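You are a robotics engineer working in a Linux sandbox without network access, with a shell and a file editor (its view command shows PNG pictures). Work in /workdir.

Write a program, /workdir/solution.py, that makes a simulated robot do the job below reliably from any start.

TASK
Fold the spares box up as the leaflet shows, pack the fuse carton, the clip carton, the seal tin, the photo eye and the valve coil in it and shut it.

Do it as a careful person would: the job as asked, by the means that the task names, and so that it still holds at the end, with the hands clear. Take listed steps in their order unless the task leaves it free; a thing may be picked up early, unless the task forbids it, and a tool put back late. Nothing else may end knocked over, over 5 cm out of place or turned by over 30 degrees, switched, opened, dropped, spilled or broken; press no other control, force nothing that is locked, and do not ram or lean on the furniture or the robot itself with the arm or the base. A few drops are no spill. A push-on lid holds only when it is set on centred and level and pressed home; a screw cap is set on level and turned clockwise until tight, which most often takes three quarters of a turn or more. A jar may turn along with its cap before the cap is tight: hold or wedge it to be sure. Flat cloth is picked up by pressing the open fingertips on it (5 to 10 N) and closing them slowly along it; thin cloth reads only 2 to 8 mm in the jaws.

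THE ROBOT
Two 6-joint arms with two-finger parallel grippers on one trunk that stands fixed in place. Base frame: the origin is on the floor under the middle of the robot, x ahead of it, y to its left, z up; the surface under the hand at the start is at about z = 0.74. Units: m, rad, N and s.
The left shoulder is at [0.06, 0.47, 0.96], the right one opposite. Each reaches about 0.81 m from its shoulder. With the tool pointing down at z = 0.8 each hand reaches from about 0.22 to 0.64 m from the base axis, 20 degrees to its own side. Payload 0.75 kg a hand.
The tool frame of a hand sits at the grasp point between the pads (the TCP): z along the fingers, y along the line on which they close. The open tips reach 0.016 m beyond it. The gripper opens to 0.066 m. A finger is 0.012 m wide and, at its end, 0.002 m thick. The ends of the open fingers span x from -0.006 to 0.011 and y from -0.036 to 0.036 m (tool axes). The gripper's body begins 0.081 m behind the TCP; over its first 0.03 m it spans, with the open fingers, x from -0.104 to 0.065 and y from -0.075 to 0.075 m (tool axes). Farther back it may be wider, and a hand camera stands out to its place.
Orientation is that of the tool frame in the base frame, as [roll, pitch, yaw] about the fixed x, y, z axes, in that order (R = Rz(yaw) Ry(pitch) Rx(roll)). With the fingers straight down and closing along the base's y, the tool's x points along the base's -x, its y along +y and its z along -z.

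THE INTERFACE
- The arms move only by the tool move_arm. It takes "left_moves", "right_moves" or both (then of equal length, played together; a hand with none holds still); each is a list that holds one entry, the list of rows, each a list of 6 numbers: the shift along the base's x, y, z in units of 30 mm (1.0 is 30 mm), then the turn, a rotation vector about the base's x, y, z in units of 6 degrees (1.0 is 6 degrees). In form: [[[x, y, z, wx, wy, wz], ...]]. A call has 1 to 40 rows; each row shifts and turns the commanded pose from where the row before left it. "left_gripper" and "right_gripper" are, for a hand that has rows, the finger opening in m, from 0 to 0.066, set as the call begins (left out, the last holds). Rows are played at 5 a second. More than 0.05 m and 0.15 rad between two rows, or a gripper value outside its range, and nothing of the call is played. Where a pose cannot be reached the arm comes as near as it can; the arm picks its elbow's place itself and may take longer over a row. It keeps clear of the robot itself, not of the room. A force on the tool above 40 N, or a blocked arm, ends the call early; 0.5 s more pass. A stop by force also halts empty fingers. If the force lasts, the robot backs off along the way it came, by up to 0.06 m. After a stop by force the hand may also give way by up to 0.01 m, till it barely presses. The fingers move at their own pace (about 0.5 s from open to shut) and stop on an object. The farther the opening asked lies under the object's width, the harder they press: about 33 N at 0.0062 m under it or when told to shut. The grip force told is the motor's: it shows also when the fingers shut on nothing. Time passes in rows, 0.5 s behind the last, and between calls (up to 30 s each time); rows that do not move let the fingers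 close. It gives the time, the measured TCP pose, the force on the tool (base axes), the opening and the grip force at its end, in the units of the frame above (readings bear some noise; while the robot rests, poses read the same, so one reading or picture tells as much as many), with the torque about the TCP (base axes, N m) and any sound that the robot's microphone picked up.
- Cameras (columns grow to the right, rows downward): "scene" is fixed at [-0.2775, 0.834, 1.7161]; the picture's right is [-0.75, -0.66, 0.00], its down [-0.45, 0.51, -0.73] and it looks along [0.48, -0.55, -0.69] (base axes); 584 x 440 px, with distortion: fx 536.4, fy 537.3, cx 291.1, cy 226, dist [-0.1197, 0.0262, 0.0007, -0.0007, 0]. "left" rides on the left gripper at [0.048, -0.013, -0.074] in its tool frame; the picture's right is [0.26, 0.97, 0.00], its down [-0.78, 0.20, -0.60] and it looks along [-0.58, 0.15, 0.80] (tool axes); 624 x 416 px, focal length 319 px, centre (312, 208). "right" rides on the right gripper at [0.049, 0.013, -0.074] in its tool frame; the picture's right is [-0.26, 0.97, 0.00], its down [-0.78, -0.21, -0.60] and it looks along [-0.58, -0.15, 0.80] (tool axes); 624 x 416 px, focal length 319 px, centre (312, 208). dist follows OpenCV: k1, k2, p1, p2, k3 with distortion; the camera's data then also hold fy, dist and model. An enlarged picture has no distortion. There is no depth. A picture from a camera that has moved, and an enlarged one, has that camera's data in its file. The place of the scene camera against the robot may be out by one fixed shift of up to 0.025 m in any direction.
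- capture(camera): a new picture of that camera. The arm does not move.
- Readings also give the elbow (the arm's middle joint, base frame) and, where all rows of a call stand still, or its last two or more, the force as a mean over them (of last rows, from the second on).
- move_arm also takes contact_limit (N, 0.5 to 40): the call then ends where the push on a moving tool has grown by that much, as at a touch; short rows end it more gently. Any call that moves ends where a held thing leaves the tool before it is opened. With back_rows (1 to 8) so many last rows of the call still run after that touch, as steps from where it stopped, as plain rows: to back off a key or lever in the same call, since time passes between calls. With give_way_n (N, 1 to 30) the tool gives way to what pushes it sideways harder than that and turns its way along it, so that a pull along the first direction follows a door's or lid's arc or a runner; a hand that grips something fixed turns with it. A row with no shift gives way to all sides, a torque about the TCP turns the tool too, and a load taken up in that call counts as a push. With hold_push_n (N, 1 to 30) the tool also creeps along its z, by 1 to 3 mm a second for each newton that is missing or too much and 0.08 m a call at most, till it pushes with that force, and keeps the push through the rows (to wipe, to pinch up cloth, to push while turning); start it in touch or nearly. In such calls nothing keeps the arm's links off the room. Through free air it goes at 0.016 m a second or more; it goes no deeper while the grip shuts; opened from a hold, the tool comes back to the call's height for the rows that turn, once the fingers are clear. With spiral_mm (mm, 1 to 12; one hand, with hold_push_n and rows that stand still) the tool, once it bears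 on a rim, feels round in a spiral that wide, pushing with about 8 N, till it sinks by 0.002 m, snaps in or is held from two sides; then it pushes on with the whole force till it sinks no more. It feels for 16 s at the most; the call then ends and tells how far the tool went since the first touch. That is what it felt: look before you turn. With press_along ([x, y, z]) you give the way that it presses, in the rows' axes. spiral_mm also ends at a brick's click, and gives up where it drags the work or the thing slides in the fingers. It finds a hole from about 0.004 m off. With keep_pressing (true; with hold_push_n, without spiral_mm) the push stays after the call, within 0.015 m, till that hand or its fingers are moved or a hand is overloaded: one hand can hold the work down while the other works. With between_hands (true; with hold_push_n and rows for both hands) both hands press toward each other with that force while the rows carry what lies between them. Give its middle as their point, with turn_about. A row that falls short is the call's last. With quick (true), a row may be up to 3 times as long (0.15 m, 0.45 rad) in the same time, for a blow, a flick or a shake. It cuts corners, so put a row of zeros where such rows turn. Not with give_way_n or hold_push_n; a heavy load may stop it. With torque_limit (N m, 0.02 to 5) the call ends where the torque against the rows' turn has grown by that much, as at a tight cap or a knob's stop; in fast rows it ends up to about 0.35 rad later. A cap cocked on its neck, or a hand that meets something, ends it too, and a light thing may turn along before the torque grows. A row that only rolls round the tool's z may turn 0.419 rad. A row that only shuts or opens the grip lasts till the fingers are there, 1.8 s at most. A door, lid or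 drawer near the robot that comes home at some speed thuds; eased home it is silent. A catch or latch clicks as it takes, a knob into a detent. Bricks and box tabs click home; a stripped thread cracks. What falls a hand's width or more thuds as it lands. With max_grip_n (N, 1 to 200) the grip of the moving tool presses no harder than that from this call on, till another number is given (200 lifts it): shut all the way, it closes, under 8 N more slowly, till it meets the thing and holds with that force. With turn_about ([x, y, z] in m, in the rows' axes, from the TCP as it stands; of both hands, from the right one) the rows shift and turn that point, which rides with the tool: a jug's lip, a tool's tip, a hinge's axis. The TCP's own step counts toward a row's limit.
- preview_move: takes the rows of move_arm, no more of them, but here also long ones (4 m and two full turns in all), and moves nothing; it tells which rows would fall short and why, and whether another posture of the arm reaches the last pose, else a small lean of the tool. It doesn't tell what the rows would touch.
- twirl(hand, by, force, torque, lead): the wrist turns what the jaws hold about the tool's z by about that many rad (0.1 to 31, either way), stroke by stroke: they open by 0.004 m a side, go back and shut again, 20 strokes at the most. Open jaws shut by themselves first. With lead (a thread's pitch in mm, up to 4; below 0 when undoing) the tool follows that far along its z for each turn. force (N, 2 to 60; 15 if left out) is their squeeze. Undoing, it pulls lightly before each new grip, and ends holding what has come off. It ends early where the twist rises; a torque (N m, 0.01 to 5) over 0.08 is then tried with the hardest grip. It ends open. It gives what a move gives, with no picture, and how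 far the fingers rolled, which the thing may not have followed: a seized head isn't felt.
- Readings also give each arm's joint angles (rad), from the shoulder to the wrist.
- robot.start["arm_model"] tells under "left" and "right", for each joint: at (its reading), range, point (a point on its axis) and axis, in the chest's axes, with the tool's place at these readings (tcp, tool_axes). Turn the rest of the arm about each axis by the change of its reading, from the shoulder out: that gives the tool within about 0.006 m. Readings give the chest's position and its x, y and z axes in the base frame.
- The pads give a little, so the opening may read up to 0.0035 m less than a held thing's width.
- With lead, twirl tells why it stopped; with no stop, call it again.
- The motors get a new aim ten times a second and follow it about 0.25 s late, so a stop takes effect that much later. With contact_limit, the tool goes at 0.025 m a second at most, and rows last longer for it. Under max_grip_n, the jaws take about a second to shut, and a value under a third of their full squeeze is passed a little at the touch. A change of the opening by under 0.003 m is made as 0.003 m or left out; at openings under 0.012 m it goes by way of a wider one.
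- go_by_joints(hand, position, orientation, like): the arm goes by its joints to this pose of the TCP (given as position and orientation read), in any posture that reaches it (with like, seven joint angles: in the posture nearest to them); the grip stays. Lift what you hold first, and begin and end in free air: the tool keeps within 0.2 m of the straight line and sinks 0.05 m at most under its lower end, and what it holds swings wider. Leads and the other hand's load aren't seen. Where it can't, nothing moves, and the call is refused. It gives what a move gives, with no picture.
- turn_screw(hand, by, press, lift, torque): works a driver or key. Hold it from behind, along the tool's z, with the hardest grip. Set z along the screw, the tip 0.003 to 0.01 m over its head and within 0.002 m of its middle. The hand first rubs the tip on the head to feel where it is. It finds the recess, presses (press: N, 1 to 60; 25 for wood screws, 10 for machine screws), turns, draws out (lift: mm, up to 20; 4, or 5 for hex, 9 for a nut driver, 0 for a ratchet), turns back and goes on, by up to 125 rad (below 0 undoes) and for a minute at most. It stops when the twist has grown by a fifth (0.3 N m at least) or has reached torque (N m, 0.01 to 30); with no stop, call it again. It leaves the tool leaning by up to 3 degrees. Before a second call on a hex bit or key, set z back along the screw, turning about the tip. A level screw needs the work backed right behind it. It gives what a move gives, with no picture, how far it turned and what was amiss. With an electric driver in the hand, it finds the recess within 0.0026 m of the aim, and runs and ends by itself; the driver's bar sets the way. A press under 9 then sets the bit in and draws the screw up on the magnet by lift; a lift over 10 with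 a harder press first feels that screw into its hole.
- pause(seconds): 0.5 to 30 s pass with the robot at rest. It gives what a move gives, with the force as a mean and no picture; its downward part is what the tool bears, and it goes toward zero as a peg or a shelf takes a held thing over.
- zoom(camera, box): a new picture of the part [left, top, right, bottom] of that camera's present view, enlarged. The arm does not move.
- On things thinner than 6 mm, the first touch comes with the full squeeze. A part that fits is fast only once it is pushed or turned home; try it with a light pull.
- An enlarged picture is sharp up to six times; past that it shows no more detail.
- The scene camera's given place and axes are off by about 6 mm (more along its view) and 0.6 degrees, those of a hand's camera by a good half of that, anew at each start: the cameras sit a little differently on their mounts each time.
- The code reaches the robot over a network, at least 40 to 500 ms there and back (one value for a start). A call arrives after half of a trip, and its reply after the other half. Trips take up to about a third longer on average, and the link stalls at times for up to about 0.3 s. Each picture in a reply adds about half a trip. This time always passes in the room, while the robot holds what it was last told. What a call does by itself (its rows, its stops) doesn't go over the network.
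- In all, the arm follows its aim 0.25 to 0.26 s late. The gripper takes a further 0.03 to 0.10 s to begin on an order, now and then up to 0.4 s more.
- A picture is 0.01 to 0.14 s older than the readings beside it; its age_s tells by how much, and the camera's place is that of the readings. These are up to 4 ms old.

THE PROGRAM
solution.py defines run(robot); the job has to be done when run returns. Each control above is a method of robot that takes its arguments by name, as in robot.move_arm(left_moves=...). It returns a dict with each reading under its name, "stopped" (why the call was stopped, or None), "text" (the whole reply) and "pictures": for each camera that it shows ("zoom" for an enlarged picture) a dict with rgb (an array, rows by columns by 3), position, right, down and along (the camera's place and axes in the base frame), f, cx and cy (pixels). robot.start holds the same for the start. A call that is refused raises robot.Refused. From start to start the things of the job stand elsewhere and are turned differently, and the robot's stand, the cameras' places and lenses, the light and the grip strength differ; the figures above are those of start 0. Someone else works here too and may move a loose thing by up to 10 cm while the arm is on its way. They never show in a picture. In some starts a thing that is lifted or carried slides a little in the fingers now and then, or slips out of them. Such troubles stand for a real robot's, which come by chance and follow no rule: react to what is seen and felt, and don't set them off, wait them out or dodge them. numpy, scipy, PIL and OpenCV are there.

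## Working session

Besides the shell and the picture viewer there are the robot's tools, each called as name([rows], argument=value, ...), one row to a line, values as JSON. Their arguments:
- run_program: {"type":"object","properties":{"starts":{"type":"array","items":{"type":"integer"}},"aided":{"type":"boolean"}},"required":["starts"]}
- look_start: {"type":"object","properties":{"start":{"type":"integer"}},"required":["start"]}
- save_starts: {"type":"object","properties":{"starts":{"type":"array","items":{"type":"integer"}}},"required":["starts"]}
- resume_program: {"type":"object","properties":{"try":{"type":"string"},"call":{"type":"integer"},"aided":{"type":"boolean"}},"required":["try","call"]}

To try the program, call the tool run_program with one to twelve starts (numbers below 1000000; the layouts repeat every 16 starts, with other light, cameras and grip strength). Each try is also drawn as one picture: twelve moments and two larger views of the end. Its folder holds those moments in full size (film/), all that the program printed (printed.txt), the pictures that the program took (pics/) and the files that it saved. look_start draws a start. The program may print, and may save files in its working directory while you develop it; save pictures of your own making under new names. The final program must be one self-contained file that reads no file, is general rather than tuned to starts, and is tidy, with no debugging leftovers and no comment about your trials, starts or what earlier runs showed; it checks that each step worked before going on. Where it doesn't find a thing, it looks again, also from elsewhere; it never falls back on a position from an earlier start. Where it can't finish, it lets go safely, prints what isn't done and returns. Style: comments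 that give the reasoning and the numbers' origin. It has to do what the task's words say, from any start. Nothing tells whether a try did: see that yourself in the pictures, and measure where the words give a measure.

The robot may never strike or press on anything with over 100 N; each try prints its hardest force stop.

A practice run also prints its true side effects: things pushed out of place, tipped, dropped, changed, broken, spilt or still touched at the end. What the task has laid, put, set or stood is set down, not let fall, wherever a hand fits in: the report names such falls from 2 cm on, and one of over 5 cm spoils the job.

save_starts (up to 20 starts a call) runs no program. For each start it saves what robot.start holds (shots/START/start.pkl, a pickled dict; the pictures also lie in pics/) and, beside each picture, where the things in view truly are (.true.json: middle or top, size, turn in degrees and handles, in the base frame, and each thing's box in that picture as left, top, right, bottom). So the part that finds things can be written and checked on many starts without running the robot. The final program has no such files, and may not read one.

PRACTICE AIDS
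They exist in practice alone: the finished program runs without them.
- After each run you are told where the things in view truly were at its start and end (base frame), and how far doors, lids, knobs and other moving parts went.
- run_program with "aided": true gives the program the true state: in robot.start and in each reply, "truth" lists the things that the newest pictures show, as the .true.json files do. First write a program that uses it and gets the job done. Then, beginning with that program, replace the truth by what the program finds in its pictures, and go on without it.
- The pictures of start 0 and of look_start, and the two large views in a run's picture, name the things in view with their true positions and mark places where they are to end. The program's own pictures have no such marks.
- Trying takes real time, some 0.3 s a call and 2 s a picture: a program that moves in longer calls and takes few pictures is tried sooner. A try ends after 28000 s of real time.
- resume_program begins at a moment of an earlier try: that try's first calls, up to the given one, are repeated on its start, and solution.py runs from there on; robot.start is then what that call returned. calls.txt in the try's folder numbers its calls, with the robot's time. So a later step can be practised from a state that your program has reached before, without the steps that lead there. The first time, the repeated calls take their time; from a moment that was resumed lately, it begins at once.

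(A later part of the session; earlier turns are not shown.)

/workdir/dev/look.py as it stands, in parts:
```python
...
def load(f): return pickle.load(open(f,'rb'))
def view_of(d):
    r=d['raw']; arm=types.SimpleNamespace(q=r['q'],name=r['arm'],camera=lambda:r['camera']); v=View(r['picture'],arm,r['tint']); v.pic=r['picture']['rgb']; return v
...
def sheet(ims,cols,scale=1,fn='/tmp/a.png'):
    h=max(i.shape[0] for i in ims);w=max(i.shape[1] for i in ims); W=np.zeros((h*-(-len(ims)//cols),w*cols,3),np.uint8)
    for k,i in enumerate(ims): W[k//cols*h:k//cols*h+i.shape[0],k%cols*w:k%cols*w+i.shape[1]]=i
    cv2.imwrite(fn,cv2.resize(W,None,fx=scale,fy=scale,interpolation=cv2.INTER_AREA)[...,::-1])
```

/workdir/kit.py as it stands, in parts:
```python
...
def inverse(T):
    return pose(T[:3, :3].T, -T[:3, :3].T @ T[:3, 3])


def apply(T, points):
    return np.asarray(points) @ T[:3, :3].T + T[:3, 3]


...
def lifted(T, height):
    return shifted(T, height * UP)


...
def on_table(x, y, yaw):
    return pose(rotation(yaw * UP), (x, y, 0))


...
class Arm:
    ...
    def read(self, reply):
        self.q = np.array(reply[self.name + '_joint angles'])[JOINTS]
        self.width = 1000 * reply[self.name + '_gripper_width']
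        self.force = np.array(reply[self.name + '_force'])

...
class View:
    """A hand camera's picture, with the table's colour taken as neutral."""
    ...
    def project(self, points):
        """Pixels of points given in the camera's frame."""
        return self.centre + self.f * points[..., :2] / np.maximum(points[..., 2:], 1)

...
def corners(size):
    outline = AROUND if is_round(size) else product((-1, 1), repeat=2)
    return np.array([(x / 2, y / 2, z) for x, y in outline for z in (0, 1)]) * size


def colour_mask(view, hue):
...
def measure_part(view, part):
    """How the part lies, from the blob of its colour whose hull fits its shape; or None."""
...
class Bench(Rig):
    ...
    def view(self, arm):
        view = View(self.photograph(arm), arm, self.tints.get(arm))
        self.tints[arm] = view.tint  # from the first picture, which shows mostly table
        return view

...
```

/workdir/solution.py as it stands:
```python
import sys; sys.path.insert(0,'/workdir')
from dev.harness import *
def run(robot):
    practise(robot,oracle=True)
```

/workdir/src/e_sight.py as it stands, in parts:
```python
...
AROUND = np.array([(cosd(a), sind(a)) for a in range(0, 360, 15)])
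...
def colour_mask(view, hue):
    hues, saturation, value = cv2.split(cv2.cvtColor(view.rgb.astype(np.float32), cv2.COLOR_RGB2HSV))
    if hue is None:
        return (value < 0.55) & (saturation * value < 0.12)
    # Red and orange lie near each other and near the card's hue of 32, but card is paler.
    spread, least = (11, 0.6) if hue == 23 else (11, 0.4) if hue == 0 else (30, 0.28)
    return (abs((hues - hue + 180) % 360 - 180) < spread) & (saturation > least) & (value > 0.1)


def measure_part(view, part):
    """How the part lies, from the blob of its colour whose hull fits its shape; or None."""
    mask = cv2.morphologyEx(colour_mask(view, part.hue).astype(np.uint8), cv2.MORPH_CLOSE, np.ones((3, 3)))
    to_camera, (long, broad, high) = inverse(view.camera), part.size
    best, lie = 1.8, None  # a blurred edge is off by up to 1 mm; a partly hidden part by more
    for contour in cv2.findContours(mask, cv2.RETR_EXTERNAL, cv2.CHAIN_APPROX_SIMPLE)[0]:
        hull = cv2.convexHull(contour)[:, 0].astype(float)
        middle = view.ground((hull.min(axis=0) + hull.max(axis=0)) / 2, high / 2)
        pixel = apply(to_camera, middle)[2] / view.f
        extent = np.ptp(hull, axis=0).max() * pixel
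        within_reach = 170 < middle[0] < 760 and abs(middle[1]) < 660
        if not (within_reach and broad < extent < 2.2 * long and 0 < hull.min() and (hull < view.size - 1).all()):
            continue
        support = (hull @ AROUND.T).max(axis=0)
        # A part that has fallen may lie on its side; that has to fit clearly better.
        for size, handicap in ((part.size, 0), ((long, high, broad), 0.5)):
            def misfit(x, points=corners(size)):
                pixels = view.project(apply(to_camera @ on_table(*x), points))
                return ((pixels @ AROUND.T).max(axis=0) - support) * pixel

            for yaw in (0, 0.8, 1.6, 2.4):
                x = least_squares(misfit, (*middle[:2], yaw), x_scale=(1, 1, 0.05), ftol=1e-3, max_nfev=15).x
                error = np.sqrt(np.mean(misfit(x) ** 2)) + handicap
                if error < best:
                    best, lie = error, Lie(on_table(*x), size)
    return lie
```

```bash
cd /workdir; cat src/h_pack.py src/i_lid.py src/j_run.py
```

```text
# ----------------------------------------------------------------------------------- packing

GRIP_FORCE = 12.0  # holds several times a part's weight and spares the light cartons
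GRIP_HEIGHT = 8.0  # fingertips just under a part's middle

Move = namedtuple('Move', 'arm grip goal')  # grip: the tool's pose in the part's frame


def part_points(lie):
    rim = corners(lie.size)[1::2]
    return apply(lie.pose, np.linspace(rim[:, None], rim[None], 7).reshape(-1, 3))


def note_parts(bench, view):
    """Note where the view shows parts, and return those."""
    seen = {part: lie for part in PARTS if (lie := measure_part(view, part))}
    bench.lies.update(seen)
    return seen


def look_about(bench, target, distance):
    arm = bench.left if target[1] > 0 else bench.right
    bench.withdraw(bench.other(arm))
    return bench.views(arm, target, unit(X + 0.6 * unit((target - arm.shoulder) * (1, 1, 0))), distance)


def find_part(bench, part):
    """Look where it was last seen, then all over the table, then all over from other sides."""
    spots = [vec(x, way * y, 0) for x, y in ((360, 350), (520, 300), (270, 300), (320, 490), (560, 480), (620, 150), (380, 100))
             for way in (-1, 1)]
    last = bench.lies.pop(part, None)
    if last:
        spots = [last.pose[:3, 3], *sorted(spots, key=lambda spot: length(spot - last.pose[:3, 3]))]
    for sides in (1, 3):
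        for spot in spots:
            for view in islice(look_about(bench, spot, 330), sides):
                if part in note_parts(bench, view):
                    return
    raise Trouble(f'the {part.name} is not to be found')


def obstacles_to(bench, part):
    card = bench.box.cloud()
    return np.vstack([card[card[:, 2] > 5]] + [part_points(lie) for p, lie in bench.lies.items() if p != part])


def grips(lie):
    """Grips across the part's breadth: upright ones first, and those that stay off the far things."""
    ranked = []
    for lean, roll, yaw in product(range(-36, 37, 12), (0, 8, -8, 15, -15), range(0, 360, 30 if is_round(lie.size) else 180)):
        R = rotation(np.radians(yaw) * UP) @ rotation(np.radians(roll) * X) @ rotation(np.radians(lean) * Y)
        R = R @ tool_axes(-UP, X)
        grip = pose(R, (GRIP_HEIGHT + abs(roll) / 6) * UP - R @ TIP)
        beyond = max(0, apply(lie.pose @ grip, BODY_POINTS)[:, 0].max() - 600)  # the leaflet stands there
        ranked.append((abs(lean) + 3 * abs(roll) + beyond / 3, grip))
    return [grip for _, grip in sorted(ranked, key=lambda entry: entry[0])]


def plan_move(bench, part, goals):
    """An arm and a grip that serve where the part lies and at one of the goals; or None."""
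    lie, obstacles = bench.lies[part], obstacles_to(bench, part)

    def works(arm, T):
        return (min(arm.ease(T), arm.ease(lifted(T, 75))) > 0 and apply(T, BODY_POINTS)[:, 0].min() > ROBOT_FRONT
                and clearance(T, lie.size[1] + 7, obstacles) > 0)

    for grip, arm in product(grips(lie), sorted(bench.arms, key=lambda arm: -arm.side * lie.pose[1, 3])):
        if works(arm, lie.pose @ grip):
            goal = next((goal for goal in goals if works(arm, goal @ grip)), None)
            if goal is not None:
                return Move(arm, grip, goal)
    return None


def holds(arm, lie):
    return abs(arm.width - (lie.size[1] - 1.5)) < 4  # the pads give, so it reads up to 3.5 mm less


def pick_up(bench, part, move):
    """Grip the part, unless a last look from just above shows that it has been moved."""
    arm, lie = move.arm, bench.lies[part]
    T, obstacles = lie.pose @ move.grip, obstacles_to(bench, part)
    openings = [w for w in (OPEN, lie.size[1] + 16) if clearance(T, w, obstacles) > 4]
    width = min(OPEN, max(openings, default=lie.size[1] + 8))
    bench.make_room(bench.other(arm), [backed(T, 65), lifted(move.goal @ move.grip, 70)])
    bench.travel(arm, backed(T, 65), OPEN)
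    seen = measure_part(bench.view(arm), part)
    if not seen or seen.size != lie.size:
        find_part(bench, part)
        return False
    # A round part has no yaw, and the others look the same after half a turn.
    turn = 0 if is_round(lie.size) else wrapped(2 * difference(lie.pose, seen.pose)[5]) / 2
    bench.lies[part] = Lie(pose(rotation(turn * UP) @ lie.pose[:3, :3], seen.pose[:3, 3]), lie.size)
    if length(difference(lie.pose, seen.pose)[:3]) > 12 or abs(turn) > 0.25:
        return False
    T = bench.lies[part].pose @ move.grip
    bench.go(arm, backed(T, 25), width=width, within=1.5)
    bench.go(arm, T, 6, within=1.5)
    bench.squeeze(arm, 0, GRIP_FORCE)
    if not holds(arm, lie):
        raise Trouble(f'the {part.name} was not between the fingers')
    return True


def move_part(bench, part, move, height):
    """Pick the part up, carry it at that height, set it down at the goal and see how it lies."""
    if not pick_up(bench, part, move):
        return
    arm, lie, T = move.arm, bench.lies[part], move.goal @ move.grip
    above, = arm.follow([lifted(T, height)])
    bench.lies[part] = lie
    bench.go(arm, lifted(arm.aimed(), height), 10)
    if holds(arm, lie):
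        bench.play({arm: arm.glide(arm.aim, above) + [above]}, take_up=False)
        bench.settle(arm, 1.5)
    if holds(arm, lie):
        bench.lies[part] = Lie(move.goal, lie.size)
        bench.go(arm, lifted(T, 10), 8, within=1.5)
        bench.go(arm, T, 4, within=1)
        bench.squeeze(arm, lie.size[1] + 7, 200)
        bench.go(arm, backed(T, 75), 10)
        bench.squeeze(arm, OPEN, 200)
        if part in note_parts(bench, bench.view(arm)):
            return
    find_part(bench, part)


def work_area(bench):
    """Points over which the blank will pass as it is turned square and moved about."""
    start, goal = bench.box.place, bench.squared_place(MIDDLE_X, -35)
    places = [*np.linspace(start, goal, 6), *(bench.squared_place(x, y) for x in (360, 425) for y in (-85, 40))]
    return np.vstack([bench.box.changed(place=place).cloud()[::3] for place in places]) * (1, 1, 0)


def is_aside(area, point):
    return length(area - point).min() > 52  # half a part's diagonal, and room for the blank to stray


def shows_table(view, point):
    points = point + np.vstack([np.c_[radius * AROUND, np.zeros(len(AROUND))] for radius in (15, 30, 45)])
    return view.sample(view.project(apply(inverse(view.camera), points)))[3].mean() > 0.95


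def put_aside(bench, part, area):
    """Move the part to a bare spot beside the work area, where its arm reaches it well."""
    way = np.sign(bench.lies[part].pose[1, 3])
    spots = [vec(x, way * y, 0) for y in (370, 430, 465) for x in (400, 315, 485, 360, 440, 280)]
    for view in look_about(bench, vec(400, way * 430, 0), 360):
        note_parts(bench, view)
        others = [lie.pose[:3, 3] for p, lie in bench.lies.items() if p != part]
        bare = [spot for spot in spots if is_aside(area, spot) and shows_table(view, spot)
                and all(length(spot - other) > 80 for other in others)]
        move = plan_move(bench, part, [on_table(*spot[:2], yaw) for spot in bare for yaw in np.arange(12) * np.pi / 6])
        if move:
            return move_part(bench, part, move, 40)
    raise Trouble(f'the {part.name} cannot be moved')


def clear_work_area(bench):
    area = work_area(bench)
    for part in PARTS:
        if part not in bench.lies:
            find_part(bench, part)
    for part in sorted(PARTS, key=lambda part: -abs(bench.lies[part].pose[1, 3])):
        bench.until(lambda: part in bench.lies and is_aside(area, bench.lies[part].pose[:3, 3]),
                    lambda _: put_aside(bench, part, area), 5, lambda: find_part(bench, part))


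def slot_poses(box, part):
    """Lengthwise along y, either way round. The doubled front wall shifts the rows back by 3.5 mm."""
    x, row = part.slot
    middle = box.point((x, 3.5 + 36 * row * box.hand, CARD))
    return [pose(rotation((box.place[2] + turn) * UP), middle) for turn in (np.pi / 2, -np.pi / 2)]


def is_packed(bench, part):
    """In its slot, and so clear of where the wings and the flap come down."""
    if part not in bench.lies:
        return False
    lie = bench.lies[part]
    points = apply(inverse(bench.box.frame()), part_points(lie))
    off = difference(lie.pose, slot_poses(bench.box, part)[0])
    return length(off[:2]) < 12 and (abs(points - (0, 3.5, 0)) < (82, 76, 45)).all()


def place_box(bench):
    """Square in the middle, where it stays for packing and shutting."""
    bench.set_up('packing', FRONT, -40, MIDDLE_X, 0, [(0, 0), (0, 30)], lambda box: [], turned=4)
    bench.withdraw(*bench.arms)


def pack(bench, part):
    def step(_):
        move = plan_move(bench, part, slot_poses(bench.box, part))
        if move:
            move_part(bench, part, move, 70)  # over the walls, which are 56 mm high
            bench.see(BACK if move.arm is bench.arm_at(BACK) else FRONT, 0)
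        else:
            put_aside(bench, part, work_area(bench))

    def look_again():
        bench.see(FRONT, -40)
        find_part(bench, part)

    find_part(bench, part)
    bench.until(lambda: is_packed(bench, part), step, 6, look_again)
# ---------------------------------------------------------------------------------- shutting
# The lid's crease stays sprung, and so does the flap's. Once the flap is behind the front
# wall the two springs hold each other. Until then one hand has to pin the box against the
# lid's spring, and then the two hands take the box between them.


def wing_grip_pose(box, back, lid, off=0):
    """On both faces of the near wing, which is the only handle on the flat lid."""
    outward = ray(np.interp(back + lid, (0, 60), (70, 115)))
    return grip_pose(box, on_lid(back, lid, 85, 22) + off * outward - (WING_X - 2) * X, -outward, Y)


def lid_pose(box, back, lid, r, tilt, width=0, off=0):
    """A fingertip behind the lid, r from its hinge; the hand is tilted back."""
    tip = on_lid(back, lid, 154.6, -2.5) - (154.6 - r) * ray(max(back + lid, 117 - tilt))
    return finger_pose(box, tip + off * Y, -ray(90 - tilt), ray(-tilt), width, -X)


def back_corner_pose(box, lid, play):
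    """One fingertip on the lid and the other behind the back wall. Also gives the opening."""
    tip = on_lid(90, lid, 50, -2.5)
    y = END_Y + CARD / 2 + play - tip[1]
    z = min(tip[2] - 38, np.sqrt(65 ** 2 - y ** 2), 1.15 * y)
    return lid_pose(box, 90, lid, 50, np.degrees(np.arctan2(z, y)), np.hypot(y, z)), np.hypot(y, z)


def front_corner_pose(box, lid, slope, width):
    """One fingertip on the lid and the other, sloping down from it, before the flap."""
    closing = 90 + lid + slope
    return finger_pose(box, on_lid(90, lid, 125, -2.5), ray(closing + 90), ray(closing), width, -X)


def wall_top_pose(box):
    """Shut fingertips on the front wall, with the hand lying back out of the lid's way."""
    return grip_pose(box, vec(0, -77, 56) + 5 * ray(45), vec(0, 1, -1), vec(0, 1, 1))


def lift_lid(bench, arm):
    """Crease the back wall far enough for a finger to get under the lid."""
    box = bench.box
    back, lid = box.angles['back wall'], box.angles['lid']
    bench.travel(arm, wing_grip_pose(box, back, lid, 38), 35)
    bench.go(arm, wing_grip_pose(box, back, lid), within=2)
    bench.squeeze(arm, 0, 15)
    arm.touch = TIP
    states = [(angle, min(angle / 3, 8)) for angle in np.linspace(back, 58, 16)]
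    bench.play({arm: arm.follow([wing_grip_pose(box, *state) for state in states])},
               push={arm: [box.along(3 * ray(angle + 40)) for angle, _ in states]})
    bench.pause(HOLD)
    bench.play({arm: arm.follow([wing_grip_pose(box, *state) for state in np.linspace((58, 8), (22, 6), 8)])})
    bench.play({arm: [arm.aim] + arm.line(wing_grip_pose(box, 22, 6, 48))}, {arm: 30}, max_grip_n=200)


def lower_lid(bench, arm):
    """Push the back wall up, and the lid over until its flap hangs before the front wall."""
    box = bench.box
    back, lid = box.angles['back wall'], box.angles['lid']
    bench.travel(arm, lid_pose(box, back, lid, 122, 38, off=22), 0)
    backs = np.linspace(back, 90, 16)
    lids = np.maximum(lid, np.interp(backs, (back, back + 15, 90), (lid, 12, 26)))
    bench.play({arm: arm.follow([lid_pose(box, b, l, 123, 38) for b, l in zip(backs, lids)])})
    bench.pause(4)
    bench.play({arm: arm.follow([lid_pose(box, 90, *state) for state in np.linspace((26, 123, 38), (45, 60, 42), 10)])})
    for angle, play in ((48, 8), (57, 4), (66, 2)):
        T, width = back_corner_pose(box, angle, play)
        bench.go(arm, T, 6, width)
    bench.settle(arm, 1)


def tuck_flap(bench, front, back):
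    """The front hand bends the flap in past square and brings it down behind the front wall."""
    box = bench.box
    bench.pins.clear()
    bench.play({front: [front.aim] * 2 + front.line(backed(lifted(front.aimed(), 3), 70), 10)})
    bench.go(front, backed(front_corner_pose(box, 66, 40, 64), 50), width=64)
    bench.go(front, front_corner_pose(box, 66, 40, 64), 8)
    for lid, slope, width in ((68, 46, 48), (68, 52, 35), (73, 52, 35), (79, 52, 35), (81, 20, 60), (86, 20, 60), (91, 20, 60)):
        T, opening = back_corner_pose(box, lid - 2, 1)
        bench.play({front: front.line(front_corner_pose(box, lid, slope, width), 5), back: back.line(T, 5)},
                   {front: width, back: opening})
    bench.pause(HOLD)
    for arm in (back, front):
        bench.play({arm: [arm.aim] + arm.line(backed(arm.aimed(), 60), 8)}, {arm: OPEN})


def is_shut(box):
    back, lid = box.angles['back wall'], box.angles['lid']
    return abs(back - 90) < 6 and abs(back + lid - 180) < 3


def shut_lid(bench):
    front, back = bench.arm_at(FRONT), bench.arm_at(BACK)

    def step(_):
        if front not in bench.pins:
            bench.withdraw(back)
            bench.press(front, wall_top_pose(bench.box), 16)
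            bench.pins[front] = 'lid'
        angles = bench.box.angles
        if on_lid(angles['back wall'], angles['lid'], FLAP_Y - LID_Y)[2] < 42:
            lift_lid(bench, back)
            bench.see(BACK, 170, {'back wall': 18, 'lid': 8})
            return
        lower_lid(bench, back)
        tuck_flap(bench, front, back)
        bench.box = bench.box.changed({'back wall': 90, 'lid': 90, 'flap': 90})
        bench.withdraw(front, back)
        bench.see(FRONT, -20, {'back wall': 90, 'lid': 90})

    bench.until(lambda: is_shut(bench.box), step, 6)
# ----------------------------------------------------------------------------------- the job

STEPS = [('find the blank', Bench.calibrate),
         ('clear the work area', clear_work_area),
         *[(f'fold up the {side(u)}', fold_side, u) for u in (FAR, NEAR)],
         *[(f'turn in the {ear(u, v)}', fold_ear, u, v) for v in (BACK, FRONT) for u in (NEAR, FAR)],
         ('raise and lock the front wall', fold_front),
         *[(f'crease the {wing(u)}', fold_wing, u) for u in (NEAR, FAR)],
         ('crease the flap', fold_flap),
         ('set the box square', place_box),
         *[(f'pack the {part.name}', pack, part) for part in PARTS],
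         ('shut the lid', shut_lid)]


def run(robot):
    bench = Bench(robot)
    for k, (what, step, *arguments) in enumerate(STEPS):
        try:
            step(bench, *arguments)
        except (Trouble, robot.Refused) as trouble:
            print(f'Could not {what}: {trouble}.')
            print('Not done:', '; '.join(what for what, *_ in STEPS[k:]))
            break
    try:
        bench.let_go()
        for arm in bench.arms:
            bench.park(arm)
    except (Trouble, robot.Refused) as trouble:
        print(f'The hands are not clear: {trouble}.')
```

```bash
cd /workdir; cat dev/harness.py dev/look.py dev/parts.py build.py
```

```text
"""practice harness: solution.py = 'from dev.harness import *; def run(robot): practise(robot, ...)'"""
import sys,os,pickle,time,traceback,gzip; sys.path.insert(0,'/workdir')
import numpy as np, kit
from kit import *
np.set_printoptions(linewidth=220,suppress=True,legacy='1.25')
S=dict(bench=None,n=0,last={},shown={},oracle=False,gauge=np.zeros(3),seen=0,scene=True,step='')
class Counter:
    def __init__(s,robot): s._r=robot; s.start=robot.start; s.Refused=robot.Refused
    def __getattr__(s,k):
        f=getattr(s._r,k)
        def g(**kw):
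            S['n']+=1; r=f(**kw); S['last']=r; log_call(k,kw,r); return r
        return g
def log(*a):
    with open('log.txt','a') as f: print(*a,file=f)
def truth(r=None): return {t['name'].replace('spares box ','').replace('spares box','base'):t for t in (r or S['last']).get('truth',[])}
def true_name(n,hand):
    for u,w in ((NEAR,'near'),(FAR,'far')):
        if n.startswith(w): return ('left' if u*hand<0 else 'right')+n[len(w):].replace('wing','lid wing')
    return 'lid flap' if n=='flap' else n
def true_angles(hand,t): return {n:t[true_name(n,hand)]['now'] for n in HINGES if true_name(n,hand) in t}
def true_place(box,t):
    A=[];B=[]
    for n,p in (('front wall',(0,-END_Y)),('back wall',(0,END_Y)),('near side',(-SIDE_X,0)),('far side',(SIDE_X,0))):
        if true_name(n,box.hand) in t: A.append((p[0]*box.hand,p[1])); B.append(1000*np.array(t[true_name(n,box.hand)]['pivot'][:2]))
    if len(A)<2: return None
    A=np.array(A);B=np.array(B); a=A-A.mean(0); b=B-B.mean(0)
    y=np.arctan2((a[:,0]*b[:,1]-a[:,1]*b[:,0]).sum(),(a*b).sum()); y=box.place[2]+wrapped(y-box.place[2])
    return np.r_[B.mean(0)-rotation(y*UP)[:2,:2]@A.mean(0),y]
def short(n): return ''.join(w[0] for w in n.split()) if ' ' in n else n
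def log_call(kind,kw,r):
    b=S['bench']
    if b is None or kind in('capture','zoom'): return
    st=[f.name+':%d'%f.lineno for f in traceback.extract_stack() if f.filename.endswith('kit.py') and f.name not in('send','play','note','go','squeeze','pause','until','step','<lambda>','settle')]
    if kind=='pause' and st and st[-1].startswith('photo'): return
    out='%d %.0fs %s'%(S['n'],r.get('clock',0),'>'.join(st[-2:]))+(' pause' if kind=='pause' else '')
    for a in b.arms:
        if a.name+'_moves' in kw:
            a.read(r); T=a.tool(); tips=apply(T,[low_corner(T[:3,:3])+k*a.width/2*Y for k in ((1,-1) if a.width>3 else (0,))])
            if b.box: tips=apply(inverse(b.box.frame()),tips)
            out+=' | %s %s e%.1f w%.0f/%.0f F%s'%(a.name[0],tips.ravel().round().astype(int).tolist(),length(difference(T,a.aimed())[:3]),a.width,r.get(a.name+'_grip_force',0),a.force.round().astype(int).tolist())
    if b.box:
        t=truth(r); now={short(n):round(v) for n,v in true_angles(b.box.hand,t).items()}
        if 'base' in t: now['B']=(*(np.array(t['base']['centre'])*1000).round().astype(int).tolist(),int(t['base']['yaw']),t['base']['tilt'])
        out+=' '+' '.join('%s=%s'%(k,v) for k,v in now.items() if S['shown'].get(k,0)!=v); S['shown'].update(now)
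    log(out.replace(', ',','),r.get('heard') or '',('STOP '+r['stopped'][:70]) if r.get('stopped') else '')
def scene(b):
    t=truth()
    if S['scene'] and 'truth' in S['last']: t={**t,**truth(b.robot.capture(camera='scene'))}
    return t
def zoom(b,p=(0,0,30),size=200):
    pic=S['scene_pic']; C=np.stack([pic['right'],pic['down'],pic['along']],1); c=C.T@((b.box.point(p)+TABLE_HEIGHT*UP)/1000-pic['position'])
    u,v=pic['f']*c[:2]/c[2]+(pic['cx'],pic['cy']); h=size/1000*pic['f']/c[2]
    b.robot.zoom(camera='scene',box=[int(max(0,u-h)),int(max(0,v-h*.75)),int(min(583,u+h)),int(min(439,v+h*.75))])
def dump(kind,**d):
    S['seen']+=1; os.makedirs('data',exist_ok=True); pickle.dump(d,open('data/%03d_%s.pkl'%(S['n'],kind),'wb'))
_init=View.__init__
def init(s,picture,arm,tint=None):
    _init(s,picture,arm,tint); s.raw=dict(picture=picture,camera=s.camera,tint=s.tint,arm=arm.name,q=s.q,errors=arm.errors); s.t=truth(); s.n=S['n']
    if type(S['robot']).__name__!='Fake': dump('view',raw=s.raw,truth=s.t,gauge=S['gauge'],step=S['step'],box=S['bench'].box)
View.__init__=init
_mb=kit.measure_box
def mb(view,box,unsure=()):
    if type(S['robot']).__name__=='Fake': return box
    found=_mb(view,box,unsure); t=scene(S['bench']); true=None
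    if t:
        p=true_place(box,t); true=box.changed(true_angles(box.hand,t),None if p is None else p+S['gauge'])
    dump('box',view=view.n,box=box,unsure=list(unsure),true=true,found=found)
    f=found or box; names=[n for n in HINGES if n in unsure or (true and abs(f.angles[n]-true.angles[n])>3)]
    log('  SEE',view.n,'ok' if found else 'NONE',(f.place*[1,1,57.3]).round(1),'err',((f.place-true.place)*[1,1,57.3]).round(1) if true else '',' '.join('%s %.0f'%(n,f.angles[n])+('(%.0f)'%true.angles[n] if true else '') for n in names))
    if S['oracle'] and true:
        true.angles={n:(v if abs(v)>0.8 else 0.0) for n,v in true.angles.items()}; return true
    return found
kit.measure_box=mb
_mp=kit.measure_part
def mp(view,part):
    if type(S['robot']).__name__=='Fake': return S['robot'].part(view,part)
    lie=_mp(view,part); t=view.t.get(part.name)
    if lie:
        e=''
        if t: e='err %s yaw %.0f'%((lie.pose[:2,3]-1000*np.array(t['centre'][:2])-S['gauge'][:2]).round(1),np.degrees(wrapped(2*(np.arctan2(lie.pose[1,0],lie.pose[0,0])-np.radians(t['yaw'])))/2))
        log('  PART',view.n,part.name,lie.pose[:2,3].round(),lie.size if lie.size!=part.size else '',e)
    return lie
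kit.measure_part=mp
_sb=kit.sight_blank
def sb(view,box):
    if type(S['robot']).__name__=='Fake': return Sighting(view.arm,view.q,inverse(on_table(*S['robot'].place))@view.camera,np.eye(6)*1e-8,1-abs(box.hand-Box(S['robot'].place).hand)/2)
    s=_sb(view,box); log('  BLANK',view.n,'share %.2f'%s.share,box.place.round(2)); return s
kit.sight_blank=sb
_tr=Trouble.__init__
def tri(s,*a):
    _tr(s,*a); log('  TROUBLE',a,[f.name+':%d'%f.lineno for f in traceback.extract_stack() if f.filename.endswith('kit.py')][-4:])
Trouble.__init__=tri
def checkpoint(b,name):
    rb=b.robot; b.robot=None; pickle.dump((b,{k:S[k] for k in('n','gauge','scene_pic','shown')}),open('%s.ckpt'%name,'wb')); b.robot=rb; log('CKPT',name,'call',S['n'])
def begin(robot,resume=None,oracle=False,scene=True):
    S.update(robot=robot,oracle=oracle,scene=scene)
    if resume:
        b,d=pickle.load(open('/workdir/runs/%s/%s.ckpt'%resume,'rb')); S.update(d); b.robot=Counter(robot)
    else: b=Bench(Counter(robot)); S['scene_pic']={k:v for k,v in robot.start['pictures']['scene'].items() if k!='rgb'}
    S['bench']=b
    if type(robot).__name__=='Fake': robot.adopt(b)
    return b
def practise(robot,resume=None,first=0,last=99,oracle=False,scene=True,skip=()):
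    b=begin(robot,resume,oracle,scene); done=[]
    for k,(what,step,*args) in enumerate(STEPS):
        if k<first or k>last or k in skip: continue
        log('=====',k,what); S['step']=what; n=S['n']
        try: step(b,*args)
        except Trouble as t:
            print('FAILED',k,what,t); break
        except Exception:
            print('CRASH',k,what,traceback.format_exc()[-700:]); break
        if k==0 and 'truth' in S['last']:
            p=true_place(b.box,globals()['scene'](b)); S['gauge']=b.box.place-p; log('gauge',S['gauge'].round(3),[a.errors.round(3) for a in b.arms])
        checkpoint(b,k+1); done.append('%d:%d'%(k,S['n']-n))
    print('calls',' '.join(done),'total',S['n'])
    if last==99:
        b.let_go()
        for a in b.arms: b.park(a)
        b.pause(10)
    if b.box: zoom(b)
    return b
"""offline helpers for saved views"""
import sys,glob,pickle,types; sys.path.insert(0,'/workdir')
import numpy as np, kit
from kit import *
np.set_printoptions(linewidth=220,suppress=True,legacy='1.25')
def load(f): return pickle.load(open(f,'rb'))
def view_of(d):
    r=d['raw']; arm=types.SimpleNamespace(q=r['q'],name=r['arm'],camera=lambda:r['camera']); v=View(r['picture'],arm,r['tint']); v.pic=r['picture']['rgb']; return v
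def draw(v,frames=None,S=1,label=''):
    im=cv2.resize((255*(v.pic/255.)**0.85).astype(np.uint8),None,fx=S,fy=S,interpolation=cv2.INTER_CUBIC)
    if frames is not None:
        e=Edges(v,frames); off,st,known=e.match(3); a=st/(1+(off/2.5)**4)
        for p,o,g,k in zip(e.pixels,e.outline,a,known):
            c=(255,255,0) if not k else ((0,255,0) if o else (0,255,255)) if g>0.4 else ((255,0,0) if o else (255,0,255))
            cv2.circle(im,tuple(np.rint((p+.5)*S-.5).astype(int).tolist()),1,c,-1)
    cv2.putText(im,label,(4,im.shape[0]-8),0,0.55,(255,255,255),2); return im
def sheet(ims,cols,scale=1,fn='/tmp/a.png'):
    h=max(i.shape[0] for i in ims);w=max(i.shape[1] for i in ims); W=np.zeros((h*-(-len(ims)//cols),w*cols,3),np.uint8)
    for k,i in enumerate(ims): W[k//cols*h:k//cols*h+i.shape[0],k%cols*w:k%cols*w+i.shape[1]]=i
    cv2.imwrite(fn,cv2.resize(W,None,fx=scale,fy=scale,interpolation=cv2.INTER_AREA)[...,::-1])
"""fit errors of every part in saved views: python dev/parts.py RUN"""
import sys; sys.path.insert(0,'/workdir')
from dev.look import *
import collections
R=collections.defaultdict(list)
for f in sorted(sum([glob.glob('runs/%s*/data/*view.pkl'%r) for r in sys.argv[1:]],[])):
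    d=load(f)
    if d['step']=='find the blank': continue
    v=view_of(d)
    for p in PARTS:
        t=d['truth'].get(p.name)
        if not t or t['tilt']>5: continue
        T=on_table(*(1000*np.array(t['centre'][:2])+d['gauge'][:2]),np.radians(t['yaw'])); P=apply(inverse(v.camera)@T,corners(p.size)); u=v.project(P)
        if (u<3).any() or (u>v.size-3).any(): continue
        m=cv2.morphologyEx(colour_mask(v,p.hue).astype(np.uint8),cv2.MORPH_CLOSE,np.ones((3,3))); hull=cv2.convexHull(u.astype(np.float32))
        k=np.zeros_like(m); cv2.fillConvexPoly(k,hull.astype(np.int32),1); n,lab=cv2.connectedComponents(m); ids=np.bincount(lab[k>0],minlength=2)[1:]
        if ids.max()==0: continue
        pts=np.argwhere(lab==1+ids.argmax())[:,::-1].astype(float); sup=(pts@AROUND.T).max(0); px=P[:,2].mean()/v.f
        def mis(x): return ((v.project(apply(inverse(v.camera)@on_table(*x[:3]),corners(p.size)/p.size*x[3:]))@AROUND.T).max(0)-sup)*px
        x0=np.r_[T[:2,3],np.radians(t['yaw'])]; a=least_squares(lambda x:mis(np.r_[x,p.size]),x0,x_scale=(1,1,.05)); b=least_squares(mis,np.r_[a.x,p.size],x_scale=(1,1,.05,1,1,1))
        ra,rb=np.sqrt(np.mean(a.fun**2)),np.sqrt(np.mean(b.fun**2))
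        if rb<1.2: R[p.name].append(np.r_[px,ra,rb,b.x[3:],apply(inverse(T),np.r_[a.x[:2],0])[:2],measure_part(v,p) is not None])
for n,r in R.items(): r=np.array(r); print(n,len(r),'px,rms,rms free,size,offset,found: median',np.median(r,0).round(1),'found',r[:,-1].mean().round(2),'max rms',r[:,1].max().round(1))
"""python build.py        -> solution.py (final, self-contained)
   python build.py dev    -> kit.py only (imported by the practice harness)"""
import glob,sys
text='\n\n'.join(open(f).read().rstrip('\n')+'\n' for f in sorted(glob.glob('/workdir/src/*.py')))
open('/workdir/kit.py','w').write(text)
if len(sys.argv)==1: open('/workdir/solution.py','w').write(text)
```

```bash
cd /workdir; ls runs | tail -5; ls runs/060_start2 runs/060_start2/data | head -80; cat > /tmp/e.py <<'E'
import sys; sys.path.insert(0,'/workdir')
from dev.look import *
ims=[]
for f in sorted(glob.glob('runs/060*/data/*view.pkl')):
    d=load(f); t=d['truth'].get('photo eye')
    if not t or d['step']=='find the blank': continue
    v=view_of(d); p=PARTS[3]
    T=on_table(*(1000*np.array(t['centre'][:2])+d['gauge'][:2]),np.radians(t['yaw'])); P=apply(inverse(v.camera)@T,corners(np.array([58,30,20.]))); u=v.project(P)
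    if (u<3).any() or (u>v.size-3).any(): continue
    c=u.mean(0).astype(int); x0,y0=max(0,c[0]-50),max(0,c[1]-40)
    a=cv2.resize(v.pic[y0:y0+80,x0:x0+100],None,fx=4,fy=4,interpolation=cv2.INTER_NEAREST); m=cv2.resize((colour_mask(v,23)[y0:y0+80,x0:x0+100]*255).astype(np.uint8),None,fx=4,fy=4,interpolation=cv2.INTER_NEAREST)
    for q in u: cv2.circle(a,tuple(((q-(x0,y0)+.5)*4).astype(int).tolist()),2,(0,255,0),-1)
    ims+= [a,np.dstack([m]*3)]; print(f,t)
    if len(ims)>=8: break
sheet(ims,4)
E
python /tmp/e.py
```

```text
056_start2
057_start2
058_start2
059_start2
060_start2
runs/060_start2:
1.ckpt
calls.txt
data
film
film.png
log.txt
pics
printed.txt
solution.py

runs/060_start2/data:
003_view.pkl
006_view.pkl
009_view.pkl
012_view.pkl
015_view.pkl
018_view.pkl
021_view.pkl
024_view.pkl
027_view.pkl
030_view.pkl
035_view.pkl
038_view.pkl
041_view.pkl
044_view.pkl
047_view.pkl
050_view.pkl
053_view.pkl
056_view.pkl
060_view.pkl
065_view.pkl
068_view.pkl
071_view.pkl
074_view.pkl
077_view.pkl
080_view.pkl
083_view.pkl
086_view.pkl
089_view.pkl
092_view.pkl
095_view.pkl
098_view.pkl
101_view.pkl
104_view.pkl
107_view.pkl
110_view.pkl
113_view.pkl
116_view.pkl
119_view.pkl
123_view.pkl
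127_view.pkl
130_view.pkl
133_view.pkl
136_view.pkl
139_view.pkl
142_view.pkl
145_view.pkl
148_view.pkl
151_view.pkl
154_view.pkl
157_view.pkl
160_view.pkl
163_view.pkl
166_view.pkl
169_view.pkl
172_view.pkl
175_view.pkl
178_view.pkl
181_view.pkl
184_view.pkl
187_view.pkl
190_view.pkl
193_view.pkl
196_view.pkl
199_view.pkl
202_view.pkl
205_view.pkl
208_view.pkl
211_view.pkl
runs/060_start2/data/065_view.pkl {'name': 'photo eye', 'centre': [0.584, -0.224, 0.75], 'size': [0.058, 0.03, 0.02], 'yaw': 178.0, 'tilt': 0, 'foot_top_z': [0.74, 0.76]}
runs/060_start2/data/068_view.pkl {'name': 'photo eye', 'centre': [0.584, -0.224, 0.75], 'size': [0.058, 0.03, 0.02], 'yaw': 178.0, 'tilt': 0, 'foot_top_z': [0.74, 0.76]}
runs/060_start2/data/074_view.pkl {'name': 'photo eye', 'centre': [0.584, -0.224, 0.75], 'size': [0.058, 0.03, 0.02], 'yaw': 178.0, 'tilt': 0, 'foot_top_z': [0.74, 0.76]}
runs/060_start2/data/080_view.pkl {'name': 'photo eye', 'centre': [0.584, -0.224, 0.75], 'size': [0.058, 0.03, 0.02], 'yaw': 178.0, 'tilt': 0, 'foot_top_z': [0.74, 0.76]}
```

View /tmp/a.png

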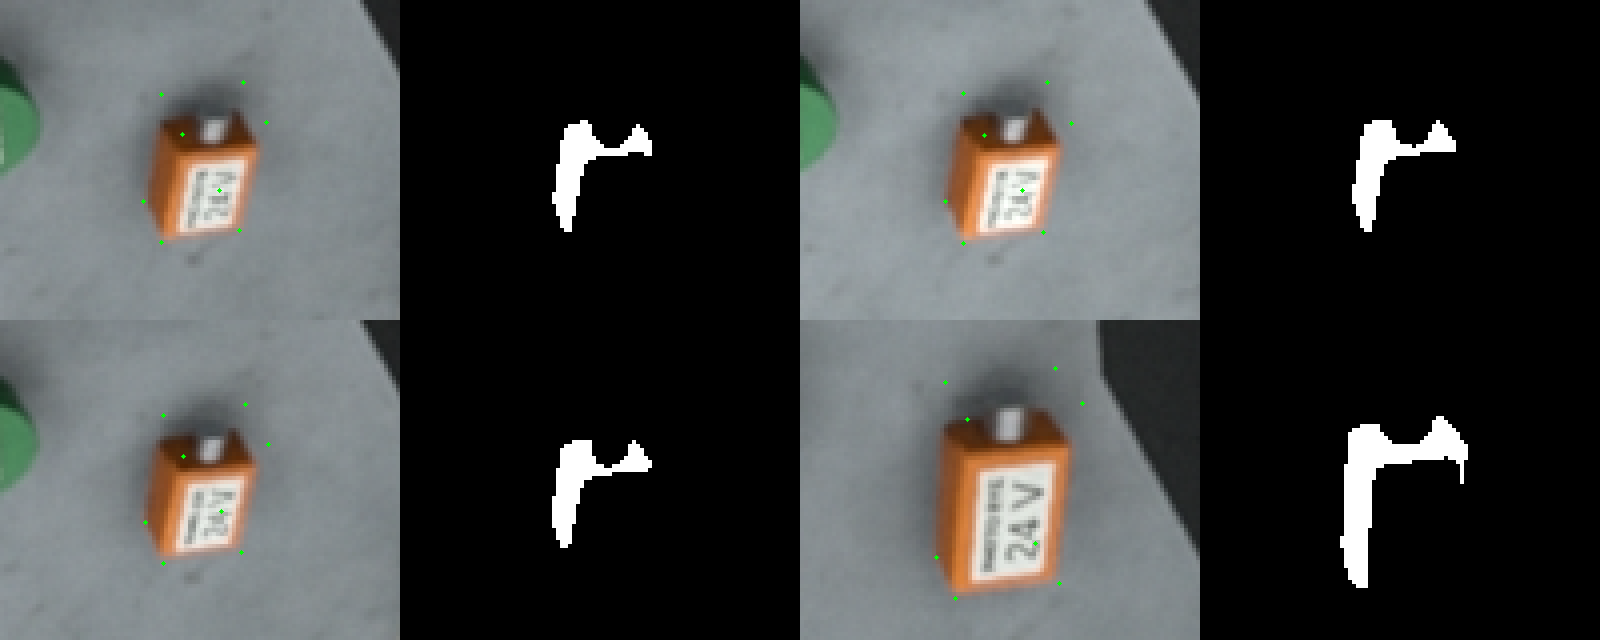

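```bash
cd /workdir; ls shots | head -30 | tr '\n' ' '; ls shots/2 shots/2/pics; cat > /tmp/e.py <<'E'
import sys; sys.path.insert(0,'/workdir')
from dev.look import *
import json,types
for s in sorted(glob.glob('shots/*/start.pkl'),key=lambda f:int(f.split('/')[1])):
    st=load(s); out=s.split('/')[1]
    for c in ('left','right'):
        arm=Arm(st,c); v=View(st['pictures'][c],arm)
        h,sa,va=cv2.split(cv2.cvtColor(v.rgb.astype(np.float32),cv2.COLOR_RGB2HSV))
        card=cv2.erode(((h>15)&(h<50)&(sa>.25)&(sa<.55)&(va>.4)).astype(np.uint8),np.ones((7,7)))>0
        o=cv2.erode(((h>10)&(h<35)&(sa>.6)&(va>.3)).astype(np.uint8),np.ones((3,3)))>0
        out+=' | card h %s s %.2f'%(np.percentile(h[card],[1,50,99]).round(0),np.median(sa[card])) if card.sum()>50 else ' | -'
        if o.sum()>20: out+=' ORANGE h %s s %.2f'%(np.percentile(h[o],[5,50,95]).round(0),np.median(sa[o]))
    print(out)
E
python /tmp/e.py
```

```text
0 1 10 11 12 13 14 15 2 3 4 5 6 7 8 9 shots/2:
pics
start.pkl

shots/2/pics:
000_left.json
000_left.png
000_left.true.json
000_right.json
000_right.png
000_right.true.json
000_scene.json
000_scene.png
000_scene.true.json
0 | card h [29. 33. 34.] s 0.40 | card h [29. 33. 34.] s 0.40 ORANGE h [19. 22. 24.] s 0.73
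1 | card h [29. 31. 33.] s 0.41 | card h [29. 31. 33.] s 0.41 ORANGE h [22. 24. 25.] s 0.76
2 | card h [29. 32. 34.] s 0.40 | card h [29. 32. 33.] s 0.41 ORANGE h [22. 23. 24.] s 0.79
3 | card h [30. 31. 32.] s 0.41 | card h [29. 31. 32.] s 0.41 ORANGE h [20. 23. 24.] s 0.73
4 | card h [29. 32. 35.] s 0.40 | card h [29. 31. 33.] s 0.40 ORANGE h [23. 24. 25.] s 0.74
5 | card h [30. 31. 36.] s 0.40 | card h [29. 31. 33.] s 0.41 ORANGE h [22. 23. 24.] s 0.78
6 | card h [29. 31. 33.] s 0.41 | card h [29. 31. 33.] s 0.40 ORANGE h [23. 24. 24.] s 0.77
7 | card h [29. 32. 34.] s 0.41 | card h [30. 32. 33.] s 0.40 ORANGE h [22. 24. 25.] s 0.76
8 | card h [30. 31. 32.] s 0.41 | card h [29. 31. 33.] s 0.41
9 | card h [29. 31. 32.] s 0.41 ORANGE h [23. 23. 24.] s 0.81 | card h [28. 29. 31.] s 0.48 ORANGE h [24. 25. 25.] s 0.77
10 | card h [30. 31. 34.] s 0.41 | -
11 | card h [30. 32. 33.] s 0.41 | card h [30. 32. 33.] s 0.40 ORANGE h [21. 24. 25.] s 0.75
12 | card h [29. 32. 35.] s 0.40 | card h [29. 33. 34.] s 0.39 ORANGE h [22. 28. 32.] s 0.73
13 | card h [30. 32. 33.] s 0.40 | card h [29. 32. 34.] s 0.40 ORANGE h [23. 24. 25.] s 0.79
14 | card h [30. 32. 33.] s 0.40 | card h [29. 32. 34.] s 0.41 ORANGE h [22. 24. 25.] s 0.76
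15 | card h [29. 31. 33.] s 0.41 | card h [28. 31. 33.] s 0.41 ORANGE h [22. 24. 25.] s 0.76
```

```bash
cd /workdir; python - <<'E'
import re
s=open('src/e_sight.py').read()
old=s[s.index("    # Red and orange lie near"):s.index("def measure_part")]
new='''    # Orange lies between red and the card's hue of 29 to 34, so the nearer a pixel comes to
    # these, the stronger its colour has to be. A thin rim beside a white label is rather pale.
    spread = 30 if hue > 60 else 11
    least = np.interp(hues, (12, 17, 25, 31), (0.6, 0.25, 0.25, 0.65)) if 0 < hue < 60 else 0.28
    return (abs((hues - hue + 180) % 360 - 180) < spread) & (saturation > least) & (value > 0.1)


'''
s=s.replace(old,new)
s=s.replace("support = (hull @ AROUND.T).max(axis=0)","support = (hull @ AROUND.T).max(axis=0) + 0.5  # the hull joins the pixels' middles")
open('src/e_sight.py','w').write(s)
s=open('dev/parts.py').read()
s=s.replace("sup=(pts@AROUND.T).max(0);","sup=(pts@AROUND.T).max(0)+.5;")
open('dev/parts.py','w').write(s)
E
python build.py dev; python dev/parts.py 060; grep -c . runs/060_start2/log.txt; grep -h "seal tin\|valve\|clip\|fuse" -m3 shots/2/pics/000_scene.true.json; python -c "
import json
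for t in json.load(open('/workdir/shots/2/pics/000_scene.true.json')):
    if 'spares' not in t['name']: print(t)"
```

```text
fuse carton 13 px,rms,rms free,size,offset,found: median [ 1.   0.6  0.3 55.9 35.4 18.7  0.6  0.9  1. ] found 1.0 max rms 0.9
seal tin 28 px,rms,rms free,size,offset,found: median [ 1.3  1.7  0.5 46.8 46.1 16.1 -1.5  1.5  0. ] found 0.32 max rms 19.4
photo eye 22 px,rms,rms free,size,offset,found: median [ 1.4  1.5  0.5 43.7 29.8 19.4 -6.2  1.2  1. ] found 0.82 max rms 22.4
clip carton 22 px,rms,rms free,size,offset,found: median [ 1.4  1.   0.4 59.4 38.7 19.1  0.3 -1.7  1. ] found 0.86 max rms 29.1
valve coil 12 px,rms,rms free,size,offset,found: median [ 1.2  1.   0.7 35.5 29.5 20.  -4.3  0.1  1. ] found 0.92 max rms 2.1
161
{"time_s": 0.0, "things": [{"name": "spares box", "centre": [0.397, -0.009, 0.741], "size": [0.193, 0.163, 0.003], "yaw": 2.0, "tilt": 0, "foot_top_z": [0.74, 0.743], "box": [257, 207, 352, 278]}, {"name": "fuse carton", "centre": [0.383, -0.287, 0.75], "size": [0.056, 0.036, 0.02], "yaw": -97.0, "tilt": 0, "foot_top_z": [0.74, 0.76]}, {"name": "spares box inside", "top": [0.397, -0.008, 0.743], "size": [0.166, 0.126], "yaw": 2.0}, {"name": "clip carton", "centre": [0.562, 0.375, 0.75], "size": [0.06, 0.04, 0.02], "yaw": 79.0, "tilt": 0, "foot_top_z": [0.74, 0.76], "box": [143, 325, 179, 361]}, {"name": "seal tin", "centre": [0.538, -0.311, 0.749], "size": [0.048, 0.048, 0.019], "yaw": -177.0, "tilt": 0, "foot_top_z": [0.74, 0.759], "box": [295, 145, 311, 159]}, {"name": "photo eye", "centre": [0.584, -0.224, 0.75], "size": [0.058, 0.03, 0.02], "yaw": 178.0, "tilt": 0, "foot_top_z": [0.74, 0.76], "box": [266, 158, 287, 173]}, {"name": "valve coil", "centre": [0.451, 0.382, 0.751], "size": [0.047, 0.03, 0.022], "yaw": 46.0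, "tilt": 0, "foot_top_z": [0.74, 0.762], "box": [191, 355, 217, 379]}, {"name": "spares box left front ear", "centre": [0.279, -0.122, 0.741], "handles": [[0.29, -0.144, 0.741]], "moves": "turns", "axis": [-1.0, -0.04, 0.0], "pivot": [0.277, -0.093, 0.741], "now": -0.0, "shut_open": [90.0, 0.0], "box": [353, 213, 375, 234]}, {"name": "spares box wall top", "centre": [0.403, -0.147, 0.741], "moves": "turns", "axis": [-1.0, -0.04, 0.0], "pivot": [0.403, -0.144, 0.741], "now": -0.0, "shut_open": [90.0, 0.0], "box": [292, 193, 358, 213]}, {"name": "spares box front wall", "centre": [0.402, -0.117, 0.741], "moves": "turns", "axis": [-1.0, -0.04, 0.0], "pivot": [0.401, -0.091, 0.741], "now": -0.0, "shut_open": [90.0, 0.0], "box": [284, 194, 359, 228]}, {"name": "spares box inner wall", "centre": [0.404, -0.177, 0.741], "handles": [[0.405, -0.195, 0.741]], "moves": "turns", "axis": [-1.0, -0.04, 0.0], "pivot": [0.403, -0.151, 0.741], "now": -0.0, "shut_open": [90.0, 0.0], "box": [293, 182, 362, 212]}, {"name": "spares box left back ear", "centre": [0.27, 0.093, 0.741], "handles": [[0.279, 0.116, 0.741]], "moves": "turns", "axis": [1.0, 0.04, 0.0], "pivot": [0.27, 0.064, 0.741], "now": 0.0, "shut_open": [90.0, 0.0], "box": [325, 277, 353, 304]}, {"name": "spares box left side", "centre": [0.274, -0.014, 0.741], "moves": "turns", "axis": [-0.04, 1.0, 0.0], "pivot": [0.301, -0.013, 0.741], "now": 0.0, "shut_open": [90.0, 0.0], "box": [333, 229, 372, 284]}, {"name": "spares box back wall", "centre": [0.393, 0.099, 0.741], "moves": "turns", "axis": [1.0, 0.04, 0.0], "pivot": [0.394, 0.072, 0.741], "now": -0.0, "shut_open": [90.0, 0.0], "box": [248, 253, 332, 296]}, {"name": "spares box left lid wing", "centre": [0.276, 0.2, 0.741], "handles": [[0.259, 0.212, 0.741]], "moves": "turns",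 "axis": [-0.04, 1.0, 0.0], "pivot": [0.296, 0.198, 0.741], "now": 0.0, "shut_open": [90.0, 0.0], "box": [298, 297, 333, 353]}, {"name": "spares box lid", "centre": [0.388, 0.202, 0.741], "moves": "turns", "axis": [1.0, 0.04, 0.0], "pivot": [0.391, 0.125, 0.741], "now": 0.0, "shut_open": [90.0, 0.0], "box": [218, 270, 323, 355]}]}Traceback (most recent call last):
  File "<string>", line 4, in <module>
    if 'spares' not in t['name']: print(t)
                       ~^^^^^^^^
TypeError: string indices must be integers, not 'str'
```

```bash
cd /workdir; cat > dev/crop.py <<'E'
"""crops of a part with its mask: python dev/crop.py RUN partno [max] [failed-only]"""
import sys; sys.path.insert(0,'/workdir')
from dev.look import *
ims=[];p=PARTS[int(sys.argv[2])];N=int(sys.argv[3]) if len(sys.argv)>3 else 6
for f in sorted(glob.glob('runs/%s*/data/*view.pkl'%sys.argv[1])):
    d=load(f); t=d['truth'].get(p.name)
    if not t or d['step']=='find the blank': continue
    v=view_of(d); z=1000*t['foot_top_z'][0]-740
    T=lifted(on_table(*(1000*np.array(t['centre'][:2])+d['gauge'][:2]),np.radians(t['yaw'])),z); P=apply(inverse(v.camera)@T,corners(p.size)); u=v.project(P)
    if (u<3).any() or (u>v.size-3).any(): continue
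    if len(sys.argv)>4 and (measure_part(v,p) or np.ptp(u,axis=0).max()<40): continue
    c=u.mean(0).astype(int); h=int(np.ptp(u,axis=0).max()*.7); x0,y0=max(0,c[0]-h),max(0,c[1]-h); k=130/h
    a=cv2.resize(v.pic[y0:y0+2*h,x0:x0+2*h],None,fx=k,fy=k,interpolation=cv2.INTER_NEAREST); m=cv2.resize((colour_mask(v,p.hue)[y0:y0+2*h,x0:x0+2*h]*255).astype(np.uint8),None,fx=k,fy=k,interpolation=cv2.INTER_NEAREST)
    for q in u: cv2.circle(a,tuple(((q-(x0,y0)+.5)*k).astype(int).tolist()),1,(255,0,255),-1)
    cv2.putText(a,f.split('/')[1][:3]+'/'+f.split('/')[-1][:3],(2,12),0,.45,(255,255,0),1)
    ims+= [a,np.dstack([m]*3)]
    if len(ims)>=2*N: break
sheet(ims,6)
E
python dev/crop.py 060 2 6 f
```

```text
(no output)
```

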